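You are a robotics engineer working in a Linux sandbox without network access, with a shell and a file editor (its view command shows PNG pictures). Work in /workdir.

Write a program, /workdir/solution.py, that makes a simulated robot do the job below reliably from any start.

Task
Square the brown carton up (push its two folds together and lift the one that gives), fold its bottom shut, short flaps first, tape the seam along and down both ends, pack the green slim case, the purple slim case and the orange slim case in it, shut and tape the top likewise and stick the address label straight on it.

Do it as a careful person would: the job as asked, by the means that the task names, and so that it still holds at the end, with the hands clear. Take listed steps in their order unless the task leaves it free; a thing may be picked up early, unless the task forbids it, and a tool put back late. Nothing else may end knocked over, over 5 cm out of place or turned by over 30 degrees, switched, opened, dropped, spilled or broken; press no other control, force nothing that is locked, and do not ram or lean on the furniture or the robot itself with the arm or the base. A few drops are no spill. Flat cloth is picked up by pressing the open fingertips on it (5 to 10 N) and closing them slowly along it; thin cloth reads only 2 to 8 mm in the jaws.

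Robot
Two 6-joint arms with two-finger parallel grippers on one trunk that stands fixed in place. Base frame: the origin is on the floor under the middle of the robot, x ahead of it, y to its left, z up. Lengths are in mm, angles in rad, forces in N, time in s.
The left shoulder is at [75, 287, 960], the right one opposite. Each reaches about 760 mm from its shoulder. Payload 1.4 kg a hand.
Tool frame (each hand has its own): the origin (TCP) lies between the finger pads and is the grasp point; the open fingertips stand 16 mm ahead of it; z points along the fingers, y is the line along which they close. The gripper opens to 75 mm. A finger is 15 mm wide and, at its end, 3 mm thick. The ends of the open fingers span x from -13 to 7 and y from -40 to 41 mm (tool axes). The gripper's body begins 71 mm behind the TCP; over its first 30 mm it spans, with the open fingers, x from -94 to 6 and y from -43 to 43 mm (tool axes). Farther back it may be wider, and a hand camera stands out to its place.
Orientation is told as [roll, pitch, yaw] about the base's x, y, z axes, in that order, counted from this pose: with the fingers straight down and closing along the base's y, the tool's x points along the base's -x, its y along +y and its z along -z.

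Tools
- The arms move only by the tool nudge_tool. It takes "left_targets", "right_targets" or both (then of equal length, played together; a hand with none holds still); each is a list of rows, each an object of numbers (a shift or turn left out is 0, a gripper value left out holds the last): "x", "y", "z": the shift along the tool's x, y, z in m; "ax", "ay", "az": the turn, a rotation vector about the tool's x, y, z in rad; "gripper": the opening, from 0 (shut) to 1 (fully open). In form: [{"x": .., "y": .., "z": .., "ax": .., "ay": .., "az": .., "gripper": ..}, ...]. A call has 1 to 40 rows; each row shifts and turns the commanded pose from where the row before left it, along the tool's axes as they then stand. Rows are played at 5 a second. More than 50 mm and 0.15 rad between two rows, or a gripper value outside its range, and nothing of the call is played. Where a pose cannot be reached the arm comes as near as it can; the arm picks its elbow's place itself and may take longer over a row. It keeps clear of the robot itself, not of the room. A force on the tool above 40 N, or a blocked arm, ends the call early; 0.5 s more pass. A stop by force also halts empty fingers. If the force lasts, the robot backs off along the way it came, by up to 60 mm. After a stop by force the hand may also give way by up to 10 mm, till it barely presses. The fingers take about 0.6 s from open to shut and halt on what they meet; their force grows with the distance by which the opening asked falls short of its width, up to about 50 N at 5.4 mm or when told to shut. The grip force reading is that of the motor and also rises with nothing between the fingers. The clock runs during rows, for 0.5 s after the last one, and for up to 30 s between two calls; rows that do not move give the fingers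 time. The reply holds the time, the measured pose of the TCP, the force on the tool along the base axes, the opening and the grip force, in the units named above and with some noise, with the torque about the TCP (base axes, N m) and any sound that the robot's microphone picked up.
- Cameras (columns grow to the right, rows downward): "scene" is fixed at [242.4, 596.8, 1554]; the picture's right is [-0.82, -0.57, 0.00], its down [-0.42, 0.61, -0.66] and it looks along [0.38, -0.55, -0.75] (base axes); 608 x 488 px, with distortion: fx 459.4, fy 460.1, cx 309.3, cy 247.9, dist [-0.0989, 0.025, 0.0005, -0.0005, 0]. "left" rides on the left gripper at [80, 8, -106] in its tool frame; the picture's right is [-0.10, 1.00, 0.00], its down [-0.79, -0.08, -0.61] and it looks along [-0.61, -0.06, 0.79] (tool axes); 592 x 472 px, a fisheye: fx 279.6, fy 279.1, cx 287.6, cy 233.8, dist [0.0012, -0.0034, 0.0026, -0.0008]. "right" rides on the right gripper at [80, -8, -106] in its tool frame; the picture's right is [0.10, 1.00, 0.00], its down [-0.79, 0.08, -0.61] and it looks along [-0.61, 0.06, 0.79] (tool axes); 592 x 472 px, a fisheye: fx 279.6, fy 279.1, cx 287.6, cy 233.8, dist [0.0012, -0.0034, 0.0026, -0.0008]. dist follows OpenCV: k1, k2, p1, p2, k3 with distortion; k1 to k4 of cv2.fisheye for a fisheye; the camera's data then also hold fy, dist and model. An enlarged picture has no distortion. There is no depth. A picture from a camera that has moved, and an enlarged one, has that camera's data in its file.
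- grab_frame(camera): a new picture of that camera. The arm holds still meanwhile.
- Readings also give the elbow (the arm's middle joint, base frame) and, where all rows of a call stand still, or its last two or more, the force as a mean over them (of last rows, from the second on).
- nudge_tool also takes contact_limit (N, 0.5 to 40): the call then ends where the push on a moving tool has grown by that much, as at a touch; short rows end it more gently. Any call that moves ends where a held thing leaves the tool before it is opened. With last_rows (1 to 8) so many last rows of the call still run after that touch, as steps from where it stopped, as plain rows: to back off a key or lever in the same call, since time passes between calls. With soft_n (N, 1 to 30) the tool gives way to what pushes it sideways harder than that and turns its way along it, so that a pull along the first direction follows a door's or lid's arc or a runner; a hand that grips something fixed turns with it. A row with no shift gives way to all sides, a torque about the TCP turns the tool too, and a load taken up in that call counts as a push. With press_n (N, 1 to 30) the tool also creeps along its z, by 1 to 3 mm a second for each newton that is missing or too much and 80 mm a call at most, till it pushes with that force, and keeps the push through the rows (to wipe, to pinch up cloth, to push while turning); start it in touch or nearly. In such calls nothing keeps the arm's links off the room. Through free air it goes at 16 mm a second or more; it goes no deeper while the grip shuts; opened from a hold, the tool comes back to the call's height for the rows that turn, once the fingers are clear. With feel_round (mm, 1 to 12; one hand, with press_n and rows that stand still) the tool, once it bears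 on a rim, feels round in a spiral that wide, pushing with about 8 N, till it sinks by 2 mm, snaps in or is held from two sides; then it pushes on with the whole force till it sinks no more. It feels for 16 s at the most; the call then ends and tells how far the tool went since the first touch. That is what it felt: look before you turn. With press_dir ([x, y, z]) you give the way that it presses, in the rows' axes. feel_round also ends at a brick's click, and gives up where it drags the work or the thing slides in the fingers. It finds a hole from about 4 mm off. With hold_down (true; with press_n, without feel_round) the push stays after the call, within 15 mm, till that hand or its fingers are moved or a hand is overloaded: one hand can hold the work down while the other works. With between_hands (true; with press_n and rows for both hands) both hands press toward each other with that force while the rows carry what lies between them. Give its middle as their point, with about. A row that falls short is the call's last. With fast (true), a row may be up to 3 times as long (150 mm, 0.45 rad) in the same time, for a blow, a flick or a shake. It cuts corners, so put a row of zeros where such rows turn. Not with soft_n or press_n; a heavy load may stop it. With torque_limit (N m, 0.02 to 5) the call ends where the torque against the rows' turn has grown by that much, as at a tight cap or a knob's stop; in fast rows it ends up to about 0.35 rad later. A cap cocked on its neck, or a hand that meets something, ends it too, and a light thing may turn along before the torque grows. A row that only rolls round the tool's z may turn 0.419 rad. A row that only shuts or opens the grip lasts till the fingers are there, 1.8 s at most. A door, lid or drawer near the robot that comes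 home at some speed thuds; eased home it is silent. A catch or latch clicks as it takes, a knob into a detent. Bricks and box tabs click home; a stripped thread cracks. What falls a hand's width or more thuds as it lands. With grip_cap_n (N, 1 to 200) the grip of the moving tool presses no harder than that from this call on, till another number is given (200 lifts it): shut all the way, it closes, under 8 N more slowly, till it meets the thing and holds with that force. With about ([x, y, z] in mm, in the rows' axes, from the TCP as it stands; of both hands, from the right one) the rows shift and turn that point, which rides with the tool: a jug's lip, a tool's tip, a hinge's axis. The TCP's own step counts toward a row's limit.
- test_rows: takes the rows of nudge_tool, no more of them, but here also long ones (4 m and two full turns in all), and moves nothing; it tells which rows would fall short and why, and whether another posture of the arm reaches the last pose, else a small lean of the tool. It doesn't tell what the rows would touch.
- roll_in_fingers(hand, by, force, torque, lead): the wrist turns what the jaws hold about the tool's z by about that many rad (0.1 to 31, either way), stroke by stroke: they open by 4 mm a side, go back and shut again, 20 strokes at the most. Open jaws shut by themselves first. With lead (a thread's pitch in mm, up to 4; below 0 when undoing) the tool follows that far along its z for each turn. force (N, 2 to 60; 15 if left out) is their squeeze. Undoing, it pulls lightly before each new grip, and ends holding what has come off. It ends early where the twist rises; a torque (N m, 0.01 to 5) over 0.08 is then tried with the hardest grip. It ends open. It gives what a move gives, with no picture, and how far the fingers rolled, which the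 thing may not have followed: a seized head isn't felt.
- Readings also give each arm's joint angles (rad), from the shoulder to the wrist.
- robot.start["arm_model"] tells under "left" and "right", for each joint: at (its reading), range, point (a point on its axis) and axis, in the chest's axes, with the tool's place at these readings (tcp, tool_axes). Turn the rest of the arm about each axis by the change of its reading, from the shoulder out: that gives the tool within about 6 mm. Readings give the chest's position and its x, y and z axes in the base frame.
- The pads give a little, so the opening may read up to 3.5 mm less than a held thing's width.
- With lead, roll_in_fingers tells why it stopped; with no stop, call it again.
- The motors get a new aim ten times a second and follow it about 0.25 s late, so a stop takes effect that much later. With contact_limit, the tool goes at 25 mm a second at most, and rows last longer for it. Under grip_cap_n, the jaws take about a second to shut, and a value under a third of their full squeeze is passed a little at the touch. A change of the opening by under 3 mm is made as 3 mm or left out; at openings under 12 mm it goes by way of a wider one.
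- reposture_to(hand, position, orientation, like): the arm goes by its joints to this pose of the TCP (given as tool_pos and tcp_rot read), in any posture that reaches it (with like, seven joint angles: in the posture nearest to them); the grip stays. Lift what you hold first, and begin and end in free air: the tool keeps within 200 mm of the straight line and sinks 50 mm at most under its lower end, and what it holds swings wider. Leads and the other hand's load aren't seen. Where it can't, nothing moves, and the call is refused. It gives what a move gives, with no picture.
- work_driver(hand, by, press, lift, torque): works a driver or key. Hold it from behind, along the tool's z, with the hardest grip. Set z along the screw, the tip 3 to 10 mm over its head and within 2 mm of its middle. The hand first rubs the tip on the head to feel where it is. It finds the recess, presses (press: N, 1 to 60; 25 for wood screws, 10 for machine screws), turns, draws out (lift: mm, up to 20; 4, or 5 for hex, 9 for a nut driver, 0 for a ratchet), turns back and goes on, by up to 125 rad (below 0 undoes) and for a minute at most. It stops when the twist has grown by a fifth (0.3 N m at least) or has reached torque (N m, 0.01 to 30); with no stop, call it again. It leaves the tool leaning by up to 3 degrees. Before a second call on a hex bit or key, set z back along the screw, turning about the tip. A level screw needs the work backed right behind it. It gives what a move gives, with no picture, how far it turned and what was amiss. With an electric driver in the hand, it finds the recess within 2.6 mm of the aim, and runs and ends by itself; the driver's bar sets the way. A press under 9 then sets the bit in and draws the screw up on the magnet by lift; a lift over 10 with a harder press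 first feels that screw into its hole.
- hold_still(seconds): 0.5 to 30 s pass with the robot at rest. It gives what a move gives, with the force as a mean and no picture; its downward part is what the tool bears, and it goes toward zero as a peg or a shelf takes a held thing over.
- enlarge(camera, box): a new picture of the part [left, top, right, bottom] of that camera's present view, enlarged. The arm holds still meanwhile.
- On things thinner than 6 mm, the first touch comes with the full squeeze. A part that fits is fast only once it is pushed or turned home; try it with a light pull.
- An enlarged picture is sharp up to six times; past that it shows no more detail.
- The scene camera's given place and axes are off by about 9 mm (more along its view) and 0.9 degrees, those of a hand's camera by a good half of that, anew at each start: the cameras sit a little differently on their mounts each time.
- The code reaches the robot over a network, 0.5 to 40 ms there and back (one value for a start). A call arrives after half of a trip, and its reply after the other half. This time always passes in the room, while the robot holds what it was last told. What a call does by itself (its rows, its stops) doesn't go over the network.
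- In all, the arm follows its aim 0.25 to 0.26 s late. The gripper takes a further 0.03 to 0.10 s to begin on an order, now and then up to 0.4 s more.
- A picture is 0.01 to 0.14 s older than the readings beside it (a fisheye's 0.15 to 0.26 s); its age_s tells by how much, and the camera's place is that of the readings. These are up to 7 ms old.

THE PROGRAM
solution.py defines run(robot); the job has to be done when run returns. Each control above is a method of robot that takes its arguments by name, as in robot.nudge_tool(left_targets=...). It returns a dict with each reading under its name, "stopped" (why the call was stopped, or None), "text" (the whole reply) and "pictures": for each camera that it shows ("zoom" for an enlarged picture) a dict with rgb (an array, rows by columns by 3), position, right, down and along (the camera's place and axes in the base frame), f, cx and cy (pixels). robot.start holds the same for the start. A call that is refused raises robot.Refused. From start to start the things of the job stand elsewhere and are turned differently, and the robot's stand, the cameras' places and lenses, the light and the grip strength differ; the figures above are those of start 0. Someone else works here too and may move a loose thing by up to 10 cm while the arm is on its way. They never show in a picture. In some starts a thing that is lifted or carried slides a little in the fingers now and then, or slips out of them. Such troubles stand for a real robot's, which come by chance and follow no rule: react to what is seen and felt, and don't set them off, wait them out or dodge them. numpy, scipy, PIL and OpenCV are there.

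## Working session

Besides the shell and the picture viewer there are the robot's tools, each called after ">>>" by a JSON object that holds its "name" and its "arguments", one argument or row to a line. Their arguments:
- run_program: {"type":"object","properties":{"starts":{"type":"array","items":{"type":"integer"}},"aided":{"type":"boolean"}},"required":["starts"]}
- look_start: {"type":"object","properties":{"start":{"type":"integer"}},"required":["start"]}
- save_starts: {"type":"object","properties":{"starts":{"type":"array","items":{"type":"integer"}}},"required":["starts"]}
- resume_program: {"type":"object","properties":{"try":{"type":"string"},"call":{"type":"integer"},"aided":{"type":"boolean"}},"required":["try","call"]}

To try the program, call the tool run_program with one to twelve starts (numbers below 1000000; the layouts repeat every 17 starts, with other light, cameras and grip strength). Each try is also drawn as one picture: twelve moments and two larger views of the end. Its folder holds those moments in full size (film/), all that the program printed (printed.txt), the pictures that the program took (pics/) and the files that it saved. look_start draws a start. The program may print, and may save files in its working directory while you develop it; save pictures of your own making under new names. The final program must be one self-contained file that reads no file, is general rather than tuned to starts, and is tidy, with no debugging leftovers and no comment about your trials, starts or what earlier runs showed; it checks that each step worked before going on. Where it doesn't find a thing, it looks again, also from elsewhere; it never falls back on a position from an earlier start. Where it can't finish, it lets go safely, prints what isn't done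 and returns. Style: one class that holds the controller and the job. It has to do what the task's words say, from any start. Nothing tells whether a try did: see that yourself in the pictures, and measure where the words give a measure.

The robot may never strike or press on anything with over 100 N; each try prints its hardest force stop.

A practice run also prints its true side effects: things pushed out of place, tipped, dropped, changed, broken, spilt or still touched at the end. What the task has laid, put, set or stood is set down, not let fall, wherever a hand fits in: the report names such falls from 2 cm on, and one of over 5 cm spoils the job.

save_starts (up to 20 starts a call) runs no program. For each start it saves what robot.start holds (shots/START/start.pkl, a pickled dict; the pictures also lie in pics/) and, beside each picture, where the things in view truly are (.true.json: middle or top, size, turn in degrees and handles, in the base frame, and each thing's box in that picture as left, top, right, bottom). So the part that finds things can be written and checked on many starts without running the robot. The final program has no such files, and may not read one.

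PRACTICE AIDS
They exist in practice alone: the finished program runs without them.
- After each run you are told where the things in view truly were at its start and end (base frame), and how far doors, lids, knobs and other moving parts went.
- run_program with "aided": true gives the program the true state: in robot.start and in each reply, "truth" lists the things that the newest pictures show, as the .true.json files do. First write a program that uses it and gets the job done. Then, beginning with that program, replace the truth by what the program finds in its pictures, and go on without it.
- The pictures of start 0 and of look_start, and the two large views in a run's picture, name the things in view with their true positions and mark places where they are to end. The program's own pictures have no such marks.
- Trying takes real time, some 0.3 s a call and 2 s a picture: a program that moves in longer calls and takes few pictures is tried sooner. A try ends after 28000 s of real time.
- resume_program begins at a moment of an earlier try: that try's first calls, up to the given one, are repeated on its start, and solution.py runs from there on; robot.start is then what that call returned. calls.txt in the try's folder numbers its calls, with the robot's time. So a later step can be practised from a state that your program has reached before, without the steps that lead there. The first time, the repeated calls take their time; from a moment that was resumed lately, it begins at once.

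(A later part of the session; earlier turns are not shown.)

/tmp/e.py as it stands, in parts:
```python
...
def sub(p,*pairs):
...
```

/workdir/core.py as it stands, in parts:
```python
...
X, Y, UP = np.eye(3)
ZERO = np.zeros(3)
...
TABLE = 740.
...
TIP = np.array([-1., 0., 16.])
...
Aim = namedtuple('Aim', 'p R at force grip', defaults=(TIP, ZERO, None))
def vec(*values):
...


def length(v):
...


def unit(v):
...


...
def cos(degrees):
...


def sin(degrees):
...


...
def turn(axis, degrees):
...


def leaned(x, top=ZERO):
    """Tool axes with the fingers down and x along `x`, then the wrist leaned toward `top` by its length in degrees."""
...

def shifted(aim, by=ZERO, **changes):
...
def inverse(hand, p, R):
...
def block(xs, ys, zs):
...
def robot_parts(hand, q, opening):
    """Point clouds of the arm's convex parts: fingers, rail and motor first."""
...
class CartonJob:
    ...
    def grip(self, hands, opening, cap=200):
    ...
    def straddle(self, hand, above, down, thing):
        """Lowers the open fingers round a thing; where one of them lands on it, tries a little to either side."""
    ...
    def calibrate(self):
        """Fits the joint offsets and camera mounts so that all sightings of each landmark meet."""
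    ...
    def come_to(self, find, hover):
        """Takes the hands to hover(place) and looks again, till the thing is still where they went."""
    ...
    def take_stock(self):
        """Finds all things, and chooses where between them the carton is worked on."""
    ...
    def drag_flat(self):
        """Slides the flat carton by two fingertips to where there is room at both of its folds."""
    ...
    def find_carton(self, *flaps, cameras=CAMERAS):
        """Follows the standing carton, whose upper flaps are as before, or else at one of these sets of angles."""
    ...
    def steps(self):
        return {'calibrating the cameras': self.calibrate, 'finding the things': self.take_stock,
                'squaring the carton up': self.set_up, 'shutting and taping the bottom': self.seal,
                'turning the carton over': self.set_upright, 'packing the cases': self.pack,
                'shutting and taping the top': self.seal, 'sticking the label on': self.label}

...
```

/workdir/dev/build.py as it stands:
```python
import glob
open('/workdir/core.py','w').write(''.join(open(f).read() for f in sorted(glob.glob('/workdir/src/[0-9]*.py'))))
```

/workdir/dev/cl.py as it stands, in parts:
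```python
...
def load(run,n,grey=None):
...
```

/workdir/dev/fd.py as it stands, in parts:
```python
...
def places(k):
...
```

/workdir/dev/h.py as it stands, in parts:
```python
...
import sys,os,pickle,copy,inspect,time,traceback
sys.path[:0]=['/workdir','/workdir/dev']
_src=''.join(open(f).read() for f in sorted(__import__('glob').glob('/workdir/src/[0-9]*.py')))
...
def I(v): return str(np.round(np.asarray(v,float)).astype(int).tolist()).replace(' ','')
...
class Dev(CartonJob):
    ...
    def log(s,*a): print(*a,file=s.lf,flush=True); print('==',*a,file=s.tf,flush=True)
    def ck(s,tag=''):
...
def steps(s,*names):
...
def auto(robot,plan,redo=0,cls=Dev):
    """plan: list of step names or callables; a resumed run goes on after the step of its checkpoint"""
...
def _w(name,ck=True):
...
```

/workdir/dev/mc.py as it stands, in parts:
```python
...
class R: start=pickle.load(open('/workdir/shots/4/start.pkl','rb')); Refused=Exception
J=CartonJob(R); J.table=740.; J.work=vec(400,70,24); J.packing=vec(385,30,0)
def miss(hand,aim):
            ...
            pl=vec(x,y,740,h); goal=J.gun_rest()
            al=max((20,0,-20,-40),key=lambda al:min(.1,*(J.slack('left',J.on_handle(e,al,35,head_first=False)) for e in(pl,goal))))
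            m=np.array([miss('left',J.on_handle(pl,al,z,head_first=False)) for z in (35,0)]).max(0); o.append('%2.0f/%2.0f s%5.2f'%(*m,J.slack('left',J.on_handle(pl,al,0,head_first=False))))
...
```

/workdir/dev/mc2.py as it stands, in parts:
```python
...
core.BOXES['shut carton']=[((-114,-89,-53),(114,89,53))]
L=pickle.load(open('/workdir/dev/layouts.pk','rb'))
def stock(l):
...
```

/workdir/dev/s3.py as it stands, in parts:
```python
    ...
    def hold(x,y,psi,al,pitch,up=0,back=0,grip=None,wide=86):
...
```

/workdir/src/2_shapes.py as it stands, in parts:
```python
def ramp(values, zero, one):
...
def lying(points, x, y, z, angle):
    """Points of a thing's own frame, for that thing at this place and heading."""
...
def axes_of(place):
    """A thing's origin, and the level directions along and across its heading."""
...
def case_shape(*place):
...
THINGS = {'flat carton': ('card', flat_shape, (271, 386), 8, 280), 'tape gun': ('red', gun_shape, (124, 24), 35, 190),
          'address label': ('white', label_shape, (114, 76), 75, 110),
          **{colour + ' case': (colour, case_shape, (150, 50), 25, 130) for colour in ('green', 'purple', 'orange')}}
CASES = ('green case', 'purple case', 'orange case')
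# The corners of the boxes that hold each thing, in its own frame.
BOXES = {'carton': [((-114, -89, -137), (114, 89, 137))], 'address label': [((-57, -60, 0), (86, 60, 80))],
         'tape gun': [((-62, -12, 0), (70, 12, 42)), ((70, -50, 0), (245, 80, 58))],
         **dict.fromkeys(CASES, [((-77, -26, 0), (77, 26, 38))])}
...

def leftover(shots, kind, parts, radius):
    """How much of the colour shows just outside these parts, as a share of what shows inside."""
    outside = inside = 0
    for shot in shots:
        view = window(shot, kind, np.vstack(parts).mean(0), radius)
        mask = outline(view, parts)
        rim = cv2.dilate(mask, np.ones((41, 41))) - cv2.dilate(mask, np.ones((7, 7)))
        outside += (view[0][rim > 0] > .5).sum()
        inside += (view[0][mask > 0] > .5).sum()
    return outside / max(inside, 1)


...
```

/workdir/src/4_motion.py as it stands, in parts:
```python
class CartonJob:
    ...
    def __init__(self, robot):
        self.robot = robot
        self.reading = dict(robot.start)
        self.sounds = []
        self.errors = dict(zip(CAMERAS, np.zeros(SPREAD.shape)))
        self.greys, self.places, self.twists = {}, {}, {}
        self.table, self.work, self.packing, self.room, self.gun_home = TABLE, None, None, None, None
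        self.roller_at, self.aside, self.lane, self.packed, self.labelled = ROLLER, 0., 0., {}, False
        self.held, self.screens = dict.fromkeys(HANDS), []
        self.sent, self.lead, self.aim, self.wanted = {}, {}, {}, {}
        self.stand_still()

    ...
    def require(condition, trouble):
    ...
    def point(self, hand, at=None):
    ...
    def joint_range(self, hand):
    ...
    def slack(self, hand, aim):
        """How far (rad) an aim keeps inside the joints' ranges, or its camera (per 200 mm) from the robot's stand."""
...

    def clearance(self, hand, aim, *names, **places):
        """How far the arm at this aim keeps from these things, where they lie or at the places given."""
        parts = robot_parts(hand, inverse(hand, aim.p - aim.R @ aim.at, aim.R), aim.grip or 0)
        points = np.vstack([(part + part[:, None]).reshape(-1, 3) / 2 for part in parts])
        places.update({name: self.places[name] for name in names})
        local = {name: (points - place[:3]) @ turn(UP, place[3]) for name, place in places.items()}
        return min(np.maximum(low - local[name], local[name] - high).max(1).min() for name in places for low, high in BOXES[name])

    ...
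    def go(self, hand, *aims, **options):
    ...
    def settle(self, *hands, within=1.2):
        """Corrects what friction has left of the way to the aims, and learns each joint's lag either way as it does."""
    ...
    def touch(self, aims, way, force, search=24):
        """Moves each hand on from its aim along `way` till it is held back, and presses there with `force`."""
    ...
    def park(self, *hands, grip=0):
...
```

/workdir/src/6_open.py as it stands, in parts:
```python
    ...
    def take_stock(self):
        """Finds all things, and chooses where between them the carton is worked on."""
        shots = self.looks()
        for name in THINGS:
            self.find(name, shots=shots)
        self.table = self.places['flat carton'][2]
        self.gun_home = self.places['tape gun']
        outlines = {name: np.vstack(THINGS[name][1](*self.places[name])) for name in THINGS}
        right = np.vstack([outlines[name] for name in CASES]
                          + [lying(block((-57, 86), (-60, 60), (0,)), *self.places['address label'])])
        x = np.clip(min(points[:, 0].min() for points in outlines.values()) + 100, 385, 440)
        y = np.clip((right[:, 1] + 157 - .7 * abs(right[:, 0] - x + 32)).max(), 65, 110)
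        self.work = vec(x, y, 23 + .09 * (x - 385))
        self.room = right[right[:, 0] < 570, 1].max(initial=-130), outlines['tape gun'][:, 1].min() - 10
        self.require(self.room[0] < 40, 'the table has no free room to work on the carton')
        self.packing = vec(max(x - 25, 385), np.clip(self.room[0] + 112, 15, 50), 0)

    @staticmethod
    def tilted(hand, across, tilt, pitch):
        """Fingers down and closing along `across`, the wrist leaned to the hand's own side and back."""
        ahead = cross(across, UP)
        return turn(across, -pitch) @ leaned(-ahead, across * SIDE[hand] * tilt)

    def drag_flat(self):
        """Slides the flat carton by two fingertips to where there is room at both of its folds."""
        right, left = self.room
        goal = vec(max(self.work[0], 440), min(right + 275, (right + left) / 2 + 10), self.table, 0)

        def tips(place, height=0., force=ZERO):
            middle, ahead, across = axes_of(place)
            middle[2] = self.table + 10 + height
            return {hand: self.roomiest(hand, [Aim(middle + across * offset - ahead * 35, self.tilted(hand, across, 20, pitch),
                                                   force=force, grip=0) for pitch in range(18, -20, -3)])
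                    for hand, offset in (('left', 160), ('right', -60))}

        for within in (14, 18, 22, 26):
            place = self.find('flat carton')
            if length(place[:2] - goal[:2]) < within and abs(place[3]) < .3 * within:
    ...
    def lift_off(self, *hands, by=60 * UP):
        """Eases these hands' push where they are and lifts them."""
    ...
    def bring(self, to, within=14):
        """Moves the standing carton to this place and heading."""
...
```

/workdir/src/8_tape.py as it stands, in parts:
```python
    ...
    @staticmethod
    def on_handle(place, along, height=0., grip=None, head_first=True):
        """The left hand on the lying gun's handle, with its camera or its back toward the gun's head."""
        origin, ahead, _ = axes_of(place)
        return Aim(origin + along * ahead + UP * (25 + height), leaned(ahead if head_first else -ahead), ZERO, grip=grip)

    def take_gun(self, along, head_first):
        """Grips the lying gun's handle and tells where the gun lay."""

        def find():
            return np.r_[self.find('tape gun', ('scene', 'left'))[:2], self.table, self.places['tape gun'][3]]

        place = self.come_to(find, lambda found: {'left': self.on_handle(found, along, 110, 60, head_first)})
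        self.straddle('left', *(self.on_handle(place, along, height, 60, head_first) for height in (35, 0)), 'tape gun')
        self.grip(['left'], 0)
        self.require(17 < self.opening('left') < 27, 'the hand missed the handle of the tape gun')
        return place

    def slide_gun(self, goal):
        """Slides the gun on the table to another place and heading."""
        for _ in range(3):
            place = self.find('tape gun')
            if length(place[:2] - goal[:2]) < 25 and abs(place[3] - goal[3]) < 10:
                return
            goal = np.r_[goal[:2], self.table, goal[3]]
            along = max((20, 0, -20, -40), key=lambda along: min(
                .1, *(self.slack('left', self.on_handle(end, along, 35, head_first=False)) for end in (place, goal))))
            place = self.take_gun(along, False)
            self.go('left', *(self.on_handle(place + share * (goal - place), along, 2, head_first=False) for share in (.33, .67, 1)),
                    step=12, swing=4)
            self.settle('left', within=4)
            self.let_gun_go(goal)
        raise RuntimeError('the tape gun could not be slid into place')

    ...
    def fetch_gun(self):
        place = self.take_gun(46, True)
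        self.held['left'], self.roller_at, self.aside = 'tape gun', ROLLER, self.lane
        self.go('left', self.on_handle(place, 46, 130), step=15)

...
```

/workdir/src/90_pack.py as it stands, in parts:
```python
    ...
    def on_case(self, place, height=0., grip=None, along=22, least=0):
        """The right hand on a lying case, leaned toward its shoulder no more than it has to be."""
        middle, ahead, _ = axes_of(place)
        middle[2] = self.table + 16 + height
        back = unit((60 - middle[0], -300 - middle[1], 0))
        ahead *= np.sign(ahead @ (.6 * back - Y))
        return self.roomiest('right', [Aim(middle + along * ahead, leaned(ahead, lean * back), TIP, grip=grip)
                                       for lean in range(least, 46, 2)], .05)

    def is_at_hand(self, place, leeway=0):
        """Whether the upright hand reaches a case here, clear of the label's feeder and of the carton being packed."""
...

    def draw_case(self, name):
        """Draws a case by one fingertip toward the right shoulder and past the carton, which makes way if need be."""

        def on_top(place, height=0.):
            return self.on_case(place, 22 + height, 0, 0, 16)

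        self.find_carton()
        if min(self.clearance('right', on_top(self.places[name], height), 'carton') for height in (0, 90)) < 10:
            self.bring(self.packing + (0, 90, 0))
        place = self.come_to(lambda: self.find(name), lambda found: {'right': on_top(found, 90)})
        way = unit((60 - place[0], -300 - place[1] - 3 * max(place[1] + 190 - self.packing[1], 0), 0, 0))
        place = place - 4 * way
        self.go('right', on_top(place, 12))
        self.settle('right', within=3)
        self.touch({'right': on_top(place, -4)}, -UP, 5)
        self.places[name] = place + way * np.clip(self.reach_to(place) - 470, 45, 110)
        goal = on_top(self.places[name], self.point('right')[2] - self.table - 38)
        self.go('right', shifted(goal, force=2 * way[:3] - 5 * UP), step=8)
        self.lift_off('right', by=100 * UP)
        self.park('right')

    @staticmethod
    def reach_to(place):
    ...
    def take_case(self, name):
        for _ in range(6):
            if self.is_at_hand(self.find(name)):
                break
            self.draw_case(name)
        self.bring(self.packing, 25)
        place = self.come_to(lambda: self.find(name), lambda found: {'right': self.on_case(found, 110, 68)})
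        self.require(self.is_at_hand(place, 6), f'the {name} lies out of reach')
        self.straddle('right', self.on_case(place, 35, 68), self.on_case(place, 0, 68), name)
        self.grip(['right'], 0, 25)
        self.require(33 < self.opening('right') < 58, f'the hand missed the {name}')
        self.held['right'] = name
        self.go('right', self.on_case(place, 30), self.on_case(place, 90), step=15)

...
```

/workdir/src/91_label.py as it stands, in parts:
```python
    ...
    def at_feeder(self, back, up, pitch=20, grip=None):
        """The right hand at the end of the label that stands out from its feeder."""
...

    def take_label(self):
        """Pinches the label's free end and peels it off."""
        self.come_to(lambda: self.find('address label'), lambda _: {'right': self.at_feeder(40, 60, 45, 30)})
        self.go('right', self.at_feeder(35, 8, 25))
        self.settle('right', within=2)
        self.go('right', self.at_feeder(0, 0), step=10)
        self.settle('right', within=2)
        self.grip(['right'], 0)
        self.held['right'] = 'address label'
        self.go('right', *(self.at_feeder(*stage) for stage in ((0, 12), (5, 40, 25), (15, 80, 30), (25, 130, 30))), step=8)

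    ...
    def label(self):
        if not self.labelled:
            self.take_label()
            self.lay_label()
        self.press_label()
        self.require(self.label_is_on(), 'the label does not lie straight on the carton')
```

```bash
cd /workdir; cp -r src src129; cat dev/e.py; cd dev; python3 - <<'E'
from e import *
sub('4_motion.py',
"""        self.table, self.work, self.packing, self.room, self.gun_home = TABLE, None, None, None, None
""","""        self.table = TABLE
        self.front = self.room = self.work = self.packing = self.gun_home = None
""",
'''    def clearance(self, hand, aim, *names, **places):
        """How far the arm at this aim keeps from these things, where they lie or at the places given."""
        parts = robot_parts(hand, inverse(hand, aim.p - aim.R @ aim.at, aim.R), aim.grip or 0)
        points''','''    def clearance(self, hand, aim, *names, **places):
        return self.gap(robot_parts(hand, inverse(hand, aim.p - aim.R @ aim.at, aim.R), aim.grip or 0), *names, **places)

    def gap(self, parts, *names, **places):
        """How far these convex parts keep from these things, where they lie or at the places given."""
        points''')
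sub('2_shapes.py',
"""BOXES = {'carton': [((-114, -89, -137), (114, 89, 137))], 'address label': [((-57, -60, 0), (86, 60, 80))],
""","""BOXES = {'carton': [((-114, -89, -137), (114, 89, 137))], 'parcel': [((-114, -89, -53), (114, 89, 53))],
         'flat carton': [((-136, -194, 0), (136, 194, 40))], 'address label': [((-57, -60, 0), (86, 60, 80))],
""")
sub('6_open.py',
'''        self.table = self.places['flat carton'][2]
        self.gun_home = self.places['tape gun']
        outlines = {name: np.vstack(THINGS[name][1](*self.places[name])) for name in THINGS}
        right = np.vstack([outlines[name] for name in CASES]
                          + [lying(block((-57, 86), (-60, 60), (0,)), *self.places['address label'])])
        x = np.clip(min(points[:, 0].min() for points in outlines.values()) + 100, 385, 440)
        y = np.clip((right[:, 1] + 157 - .7 * abs(right[:, 0] - x + 32)).max(), 65, 110)
        self.work = vec(x, y, 23 + .09 * (x - 385))
        self.room = right[right[:, 0] < 570, 1].max(initial=-130), outlines['tape gun'][:, 1].min() - 10
        self.require(self.room[0] < 40, 'the table has no free room to work on the carton')
        self.packing = vec(max(x - 25, 385), np.clip(self.room[0] + 112, 15, 50), 0)
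''','''        self.table = self.places['flat carton'][2]
        self.front = min(self.footprint(name)[:, 0].min() for name in THINGS)
        self.require(room_from(self.footprint('address label')) < 40, 'the table has no free room to work on the carton')
        self.gun_home = self.places['tape gun']
        for name in CASES * 2:
            if room_from(self.footprint(name)) > -40:
                self.drag_case(name, lambda place: self.way_out(name, place))
                self.find(name)
        right = np.vstack([self.footprint(name) for name in (*CASES, 'address label')])
        x = np.clip(self.front + 100, 385, 440)
        y = np.clip((right[:, 1] + 157 - .7 * abs(right[:, 0] - x + 32)).max(), 65, 110)
        self.room = room_from(right), self.footprint('tape gun')[:, 1].min() - 10
        self.work = vec(x, y, 23 + .09 * (x - 385))
        self.packing = vec(max(x - 25, 385), np.clip(self.room[0] + 112, 15, 50), 0)

    def footprint(self, name):
        if name == 'address label':
            return lying(block((-57, 86), (-60, 60), (0,)), *self.places[name])
        return np.vstack(THINGS[name][1](*self.places[name]))

    def way_out(self, name, place):
        """The nearest place outside the carton's room to which a case slides without meeting anything."""
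        others = [other for other in THINGS if other != name]
        least = min(self.gap(case_shape(*place), *others), 12) - 3
        ways = [vec(cos(angle), sin(angle), 0, 0) for angle in range(-135, 1, 15)]
        for far in range(40, 240, 20):
            ways = [way for way in ways if self.gap(case_shape(*(place + way * far)), *others) > least]
            for way in ways:
                if room_from(case_shape(*(place + way * (far - 20)))[0]) < -50:
                    return place + way * far
        return place
''')
sub('2_shapes.py','''def leftover(''','''def room_from(points):
    """How far to the left these points reach into the part of the table that both hands can work on."""
    return points[points[:, 0] < 570, 1].max(initial=-130)


def leftover(''')
sub('90_pack.py',
'''        ahead *= np.sign(ahead @ (.6 * back - Y))
''','''        ahead *= np.sign(ahead @ (.6 * back - Y))
        (*_, low), (*_, high) = self.joint_range('right')
        if not low + .06 < inverse('right', middle + along * ahead, leaned(ahead))[5] < high - .06:
            ahead = -ahead
''',
'''    def draw_case(self, name):
        """Draws a case by one fingertip toward the right shoulder and past the carton, which makes way if need be."""

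        def on_top(place, height=0.):
            return self.on_case(place, 22 + height, 0, 0, 16)

        self.find_carton()
        if min(self.clearance('right', on_top(self.places[name], height), 'carton') for height in (0, 90)) < 10:
            self.bring(self.packing + (0, 90, 0))
        place = self.come_to(lambda: self.find(name), lambda found: {'right': on_top(found, 90)})
        way = unit((60 - place[0], -300 - place[1] - 3 * max(place[1] + 190 - self.packing[1], 0), 0, 0))
        place = place - 4 * way
        self.go('right', on_top(place, 12))
        self.settle('right', within=3)
        self.touch({'right': on_top(place, -4)}, -UP, 5)
        self.places[name] = place + way * np.clip(self.reach_to(place) - 470, 45, 110)
        goal = on_top(self.places[name], self.point('right')[2] - self.table - 38)
        self.go('right', shifted(goal, force=2 * way[:3] - 5 * UP), step=8)
        self.lift_off('right', by=100 * UP)
        self.park('right')
''','''    def on_top(self, place, height=0.):
        return self.on_case(place, 22 + height, 0, 0, 16)

    def drag_case(self, name, goal_for):
        """Slides a case, by one fingertip on its top, from its place to goal_for(place)."""
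        place = self.come_to(lambda: self.find(name), lambda found: {'right': self.on_top(found, 90)})
        goal = goal_for(place)
        way = (goal - place) / max(length(goal - place), 1)
        self.go('right', self.on_top(place, 90), by_joints=True)
        self.go('right', self.on_top(place - 4 * way, 12))
        self.settle('right', within=3)
        self.touch({'right': self.on_top(place - 4 * way, -4)}, -UP, 5)
        self.places[name] = goal
        start, end = self.aim['right'], self.on_top(goal - 4 * way, self.point('right')[2] - self.table - 38)
        R = end.R if end.R[:, 0] @ start.R[:, 0] > 0 else start.R
        self.go('right', shifted(end, R=R, force=2 * way[:3] - 5 * UP), step=8)
        self.lift_off('right', by=100 * UP)
        self.park('right')

    def draw_case(self, name):
        """Draws a case toward the right shoulder, short of the table's edge and past the carton, which makes way if need be."""

        def goal_for(place):
            back = (60 - place[0]) * ramp(place[0] - self.front, 50, 130)
            way = unit((back, -300 - place[1] - 3 * max(place[1] + 190 - self.packing[1], 0), 0, 0))
            return place + way * np.clip(self.reach_to(place) - 470, 45, 110)

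        self.find_carton()
        if min(self.clearance('right', self.on_top(self.places[name], height), 'carton') for height in (0, 90)) < 10:
            self.bring(self.packing + (0, 90, 0))
        self.drag_case(name, goal_for)
''',
'''        self.require(self.is_at_hand(place, 6), f'the {name} lies out of reach')
''','''        self.require(self.is_at_hand(place, 6), f'the {name} lies out of reach')
        self.go('right', self.on_case(place, 110), by_joints=True)
''')
sub('8_tape.py',
'''    def on_handle(place, along, height=0., grip=None, head_first=True):
        """The left hand on the lying gun's handle, with its camera or its back toward the gun's head."""
        origin, ahead, _ = axes_of(place)
        return Aim(origin + along * ahead + UP * (25 + height), leaned(ahead if head_first else -ahead), ZERO, grip=grip)

    def take_gun(self, along, head_first):''','''    def on_handle(place, along, height=0., grip=None, lean=None):
        """The left hand on the lying gun's handle: its camera toward the head, or else away from it and leaned back."""
        origin, ahead, _ = axes_of(place)
        R = leaned(ahead) if lean is None else leaned(-ahead, -lean * ahead)
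        return Aim(origin + along * ahead + UP * (25 + height), R, ZERO, grip=grip)

    def take_gun(self, along, lean=None):''',
"self.on_handle(found, along, 110, 60, head_first)","self.on_handle(found, along, 110, 60, lean)",
"self.on_handle(place, along, height, 60, head_first)","self.on_handle(place, along, height, 60, lean)",
'''            along = max((20, 0, -20, -40), key=lambda along: min(
                .1, *(self.slack('left', self.on_handle(end, along, 35, head_first=False)) for end in (place, goal))))
            place = self.take_gun(along, False)
            self.go('left', *(self.on_handle(place + share * (goal - place), along, 2, head_first=False) for share in (.33, .67, 1)),
''','''            along, lean = max(((20, 0), (0, 0), (-20, 0), (-40, 0), (-20, 15), (-30, 30)), key=lambda hold: min(
                .1, *(self.slack('left', self.on_handle(end, hold[0], 35, lean=hold[1])) for end in (place, goal))))
            place = self.take_gun(along, lean)
            self.go('left', *(self.on_handle(place + share * (goal - place), along, 2, lean=lean) for share in (.33, .67, 1)),
''',
"self.take_gun(46, True)","self.take_gun(46)")
sub('91_label.py',
'''    def take_label(self):
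''','''    def clear_feeder(self):
        """Slides the carton to the left if it stands where the right hand has to be to take the label."""

        def room(aside):
            parcel = self.places['carton'][:4] + (0, aside, 0, 0)
            return min(0, *(self.clearance('right', self.at_feeder(*stage, 30), parcel=parcel) for stage in ((35, 8, 25), (0, 0, 20))))

        if aside := max(range(0, int(max(195 - self.places['carton'][1], 1)), 25), key=room):
            self.slide_gun(self.gun_home)
            self.bring(self.places['carton'][[0, 1, 3]] + (0, aside + 12, 0), 20)

    def take_label(self):
''',
'''        if not self.labelled:
            self.take_label()''','''        if not self.labelled:
            self.clear_feeder()
            self.take_label()''')
E
cd ..; python3 dev/build.py; sed -i 's/head_first=False/lean=le/g; s/            al=max.*/            al,le=max(((20,0),(0,0),(-20,0),(-40,0),(-20,15),(-30,30)),key=lambda a:min(.1,*(J.slack("left",J.on_handle(e,a[0],35,lean=a[1])) for e in(pl,goal))))/; s/J.work=vec/J.front=250; J.work=vec/' dev/mc.py; python3 dev/mc.py | sed -n '/GUN/,/FLAT/p;/CASE/,$p'; python3 dev/mc2.py | head -16
```

```text
import re,glob
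def sub(p,*pairs):
    p='/workdir/src/'+p; s=open(p).read()
    for a,b in zip(pairs[::2],pairs[1::2]):
        if isinstance(a,tuple):
            i=s.index(a[0]); j=s.index(a[1],i) if a[1] else len(s); s=s[:i]+b+s[j:]
        else:
            assert a in s,(p,a[:70]); s=s.replace(a,b)
    open(p,'w').write(s)
GUN take (back toward head), columns heading -30..30
280 330  0/ 0 s 0.17 |  0/ 0 s 0.14 |  0/ 0 s 0.12 |  0/ 0 s 0.14 |  0/ 0 s 0.17
280 420  0/ 0 s 0.17 |  0/ 0 s 0.14 |  0/ 0 s 0.12 |  0/ 0 s 0.14 |  0/ 0 s 0.17
280 520  0/ 0 s 0.17 |  0/ 0 s 0.14 |  0/ 0 s 0.12 |  0/ 0 s 0.14 |  0/ 0 s 0.17
340 330  0/ 0 s 0.47 |  0/ 0 s 0.44 |  0/ 0 s 0.42 |  0/ 0 s 0.44 |  0/ 0 s 0.47
340 420  0/ 0 s 0.47 |  0/ 0 s 0.44 |  0/ 0 s 0.42 |  0/ 0 s 0.44 |  0/ 0 s 0.47
340 520  0/ 0 s 0.47 |  0/ 0 s 0.44 |  0/ 0 s 0.42 |  0/ 0 s 0.44 |  0/ 0 s 0.47
450 330  0/ 0 s 0.67 |  0/ 0 s 0.65 |  0/ 0 s 0.64 |  0/ 0 s 0.64 |  0/ 0 s 0.65
450 420  0/ 0 s 0.64 |  0/ 0 s 0.61 |  0/ 0 s 0.58 |  0/ 0 s 0.57 |  0/ 0 s 0.58
450 520  0/ 0 s 0.53 |  0/ 0 s 0.47 |  0/ 0 s 0.42 |  0/ 0 s 0.36 |  0/ 0 s 0.34
550 330  0/ 0 s 0.35 |  0/ 0 s 0.31 |  0/ 0 s 0.30 |  0/ 0 s 0.30 |  0/ 0 s 0.33
550 420  0/ 0 s 0.40 |  0/ 0 s 0.39 |  0/ 0 s 0.39 |  0/ 0 s 0.38 |  0/ 0 s 0.39
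550 520  0/ 0 s 0.30 |  0/ 0 s 0.40 |  0/ 0 s 0.47 |  0/ 0 s 0.50 |  0/ 0 s 0.50
600 330  0/ 0 s 0.39 |  0/ 0 s 0.44 |  0/ 0 s 0.46 |  0/ 0 s 0.46 |  0/ 0 s 0.42
600 420  0/ 0 s 0.73 |  0/ 0 s 0.25 |  0/ 0 s 0.30 |  0/ 0 s 0.31 |  0/ 0 s 0.29
600 520  0/ 0 s 0.24 |  0/ 0 s 0.53 |  0/ 0 s 0.68 |  0/ 0 s 0.75 |  0/ 0 s 0.75
FLAT tips, columns heading -35..35
CASE: H at hand, d drawn, X not reachable, s stand/joints; columns heading -90..60
210 ['HHssHH', 'HHsssH', 'HHHHss', 'dddddd', 'dddddd']
250 ['HHsHHH', 'HHHsHH', 'HHHHHH', 'dddddd', 'dddddd']
330 ['HHHHHH', 'HHHHHH', 'HHHHHH', 'dddddd', 'dddddd']
450 ['HHHHHH', 'HHHHHH', 'HHHHHH', 'dddHdd', 'dddddd']
560 ['HHHHHH', 'HHHHHH', 'HHHHHH', 'dHdHHH', 'dddddd']
660 ['dddddd', 'dddddd', 'dddddd', 'dddddd', 'dddddd']
720 ['dddddd', 'dddddd', 'dddddd', 'dddddd', 'dddXXX']
0 work [440.  65.  28.] packing [415.  15.   0.] room [-98. 431.] label [705, -180, 0] clear 50
1 work [385.  65.  23.] packing [385.  15.   0.] room [-112.  368.] label [542, -197, -29] clear -9
2 work [385.  65.  23.] packing [385.  27.   0.] room [-85. 434.] label [542, -159, -17] clear -20
3 work [418.  65.  26.] packing [393.  15.   0.] room [-130.  323.] label [720, -280, 2] clear 133
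4 work [391.  65.  24.] packing [385.  15.   0.] room [-98. 431.] label [605, -180, 0] clear 34
5 work [402.  68.  25.] packing [385.  38.   0.] room [-74. 442.] label [595, -196, 34] clear 143
6 work [385.  65.  23.] packing [385.  15.   0.] room [-127.  419.] label [666, -165, -25] clear 1
7 work [385.  65.  23.] packing [385.  15.   0.] room [-130.  381.] label [555, -230, 0] clear 65
9 work [385.  65.  23.] packing [385.  15.   0.] room [-130.  392.] label [727, -215, -21] clear 54
10 work [385.  65.  23.] packing [385.  15.   0.] room [-125.  383.] label [625, -260, 7] clear 126
11 work [398.  65.  24.] packing [385.  15.   0.] room [-98. 431.] label [655, -180, 0] clear 52
12 work [388.  65.  23.] packing [385.  33.   0.] room [-79. 423.] label [651, -179, 40] clear 166
13 work [409.  65.  25.] packing [385.  49.   0.] room [-63. 434.] label [626, -148, 0] clear 16
14 work [385.  65.  23.] packing [385.  19.   0.] room [-93. 349.] label [629, -176, 18] clear 104
15 work [385. 100.  23.] packing [385.  29.   0.] room [-83. 431.] label [625, -177, -24] clear 15
16 work [440.  65.  28.] packing [415.  15.   0.] room [-130.  381.] label [655, -230, 0] clear 66
```

```bash
cd /workdir/dev; python3 - <<'E'
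from e import *
sub('90_pack.py',
'''        self.go('right', self.on_top(place, 90), by_joints=True)
        self.go('right', self.on_top(place - 4 * way, 12))
        self.settle('right', within=3)
        self.touch({'right': self.on_top(place - 4 * way, -4)}, -UP, 5)
''','''        place = place - 4 * way
        self.go('right', self.on_top(place, 90), by_joints=True)
        self.go('right', self.on_top(place, 12))
        self.settle('right', within=3)
        self.touch({'right': self.on_top(place, -4)}, -UP, 5)
''')
E
cat > arr.py <<'E'
"""practice only: the robot first rearranges things, then does the job from there"""
from h import *
import h
for _n in 'drag_case clear_feeder way_out'.split(): h._w(_n,False)
L=pickle.load(open('/workdir/dev/layouts.pk','rb'))
def layout(robot):
    t={t['name']:t for t in robot.start['truth']}
    def d(l): return sum(length(vec(*t[n]['centre'][:2])-p[:2]) for n,p in zip(('green slim case','purple slim case','orange slim case','address label'),(*l['cases'],l['label'])) if n in t)
    return min(L,key=lambda k:d(L[k]))
def put(s,name,x,y,hd):
    """hd: heading of the tool's x at the goal"""
    pl=s.come_to(lambda:s.find(name),lambda f:{'right':s.on_case(f,110,68)})
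    h0=pl[3]+180*round((hd-pl[3])/180)
    def at(x,y,hd,z,g=None): return Aim(vec(x,y,s.table+16+z),leaned(turn(UP,hd)[:,0]),TIP,grip=g)
    s.go('right',at(*pl[:2],h0,110,68),by_joints=True); s.straddle('right',at(*pl[:2],h0,35,68),at(*pl[:2],h0,0,68),name); s.grip(['right'],0,25)
    s.go('right',at(*pl[:2],h0,70),at(x,y,hd,70),at(x,y,hd,15),step=15); s.settle('right',within=3); s.go('right',at(x,y,hd,0),step=5); s.grip(['right'],68); s.go('right',at(x,y,hd,110)); s.park('right')
    s.places[name]=vec(x,y,s.table,(hd+90)%180-90); s.log('arranged',name,I(s.find(name)))
def flat(s,y):
    s.room=(y-275,900); s.drag_flat()
def gun(s,*p): s.slide_gun(vec(p[0],p[1],s.table,p[2])); s.log('arranged gun',I(s.places['tape gun']))
def arranged(robot,plans):
    k=layout(robot)
    def job(s):
        s.log('layout',k); st=s.steps()
        if k in plans:
            s.calibrate(); s.take_stock(); plans[k](s); s.places.clear(); s.ck('arranged'); del st['calibrating the cameras']
        s.steps=lambda:dict(st)
        try: s.run()
        finally: del s.steps
    auto(robot,[job])
E
cd ..; python3 dev/build.py; cat > solution.py <<'E'
import sys; sys.path.insert(0,'/workdir/dev')
from arr import *
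G,P,O=CASES
def a4(s): put(s,G,325,-310,130); flat(s,215); put(s,O,500,-45,175)
def a10(s): put(s,G,385,-350,112); gun(s,600,470,5)
def a13(s): put(s,G,350,-320,140); put(s,P,420,-185,143)
def a0(s): put(s,G,410,-135,-90)
def run(robot): arranged(robot,{4:a4,10:a10,13:a13,0:a0})
E
```

```text
(no output)
```

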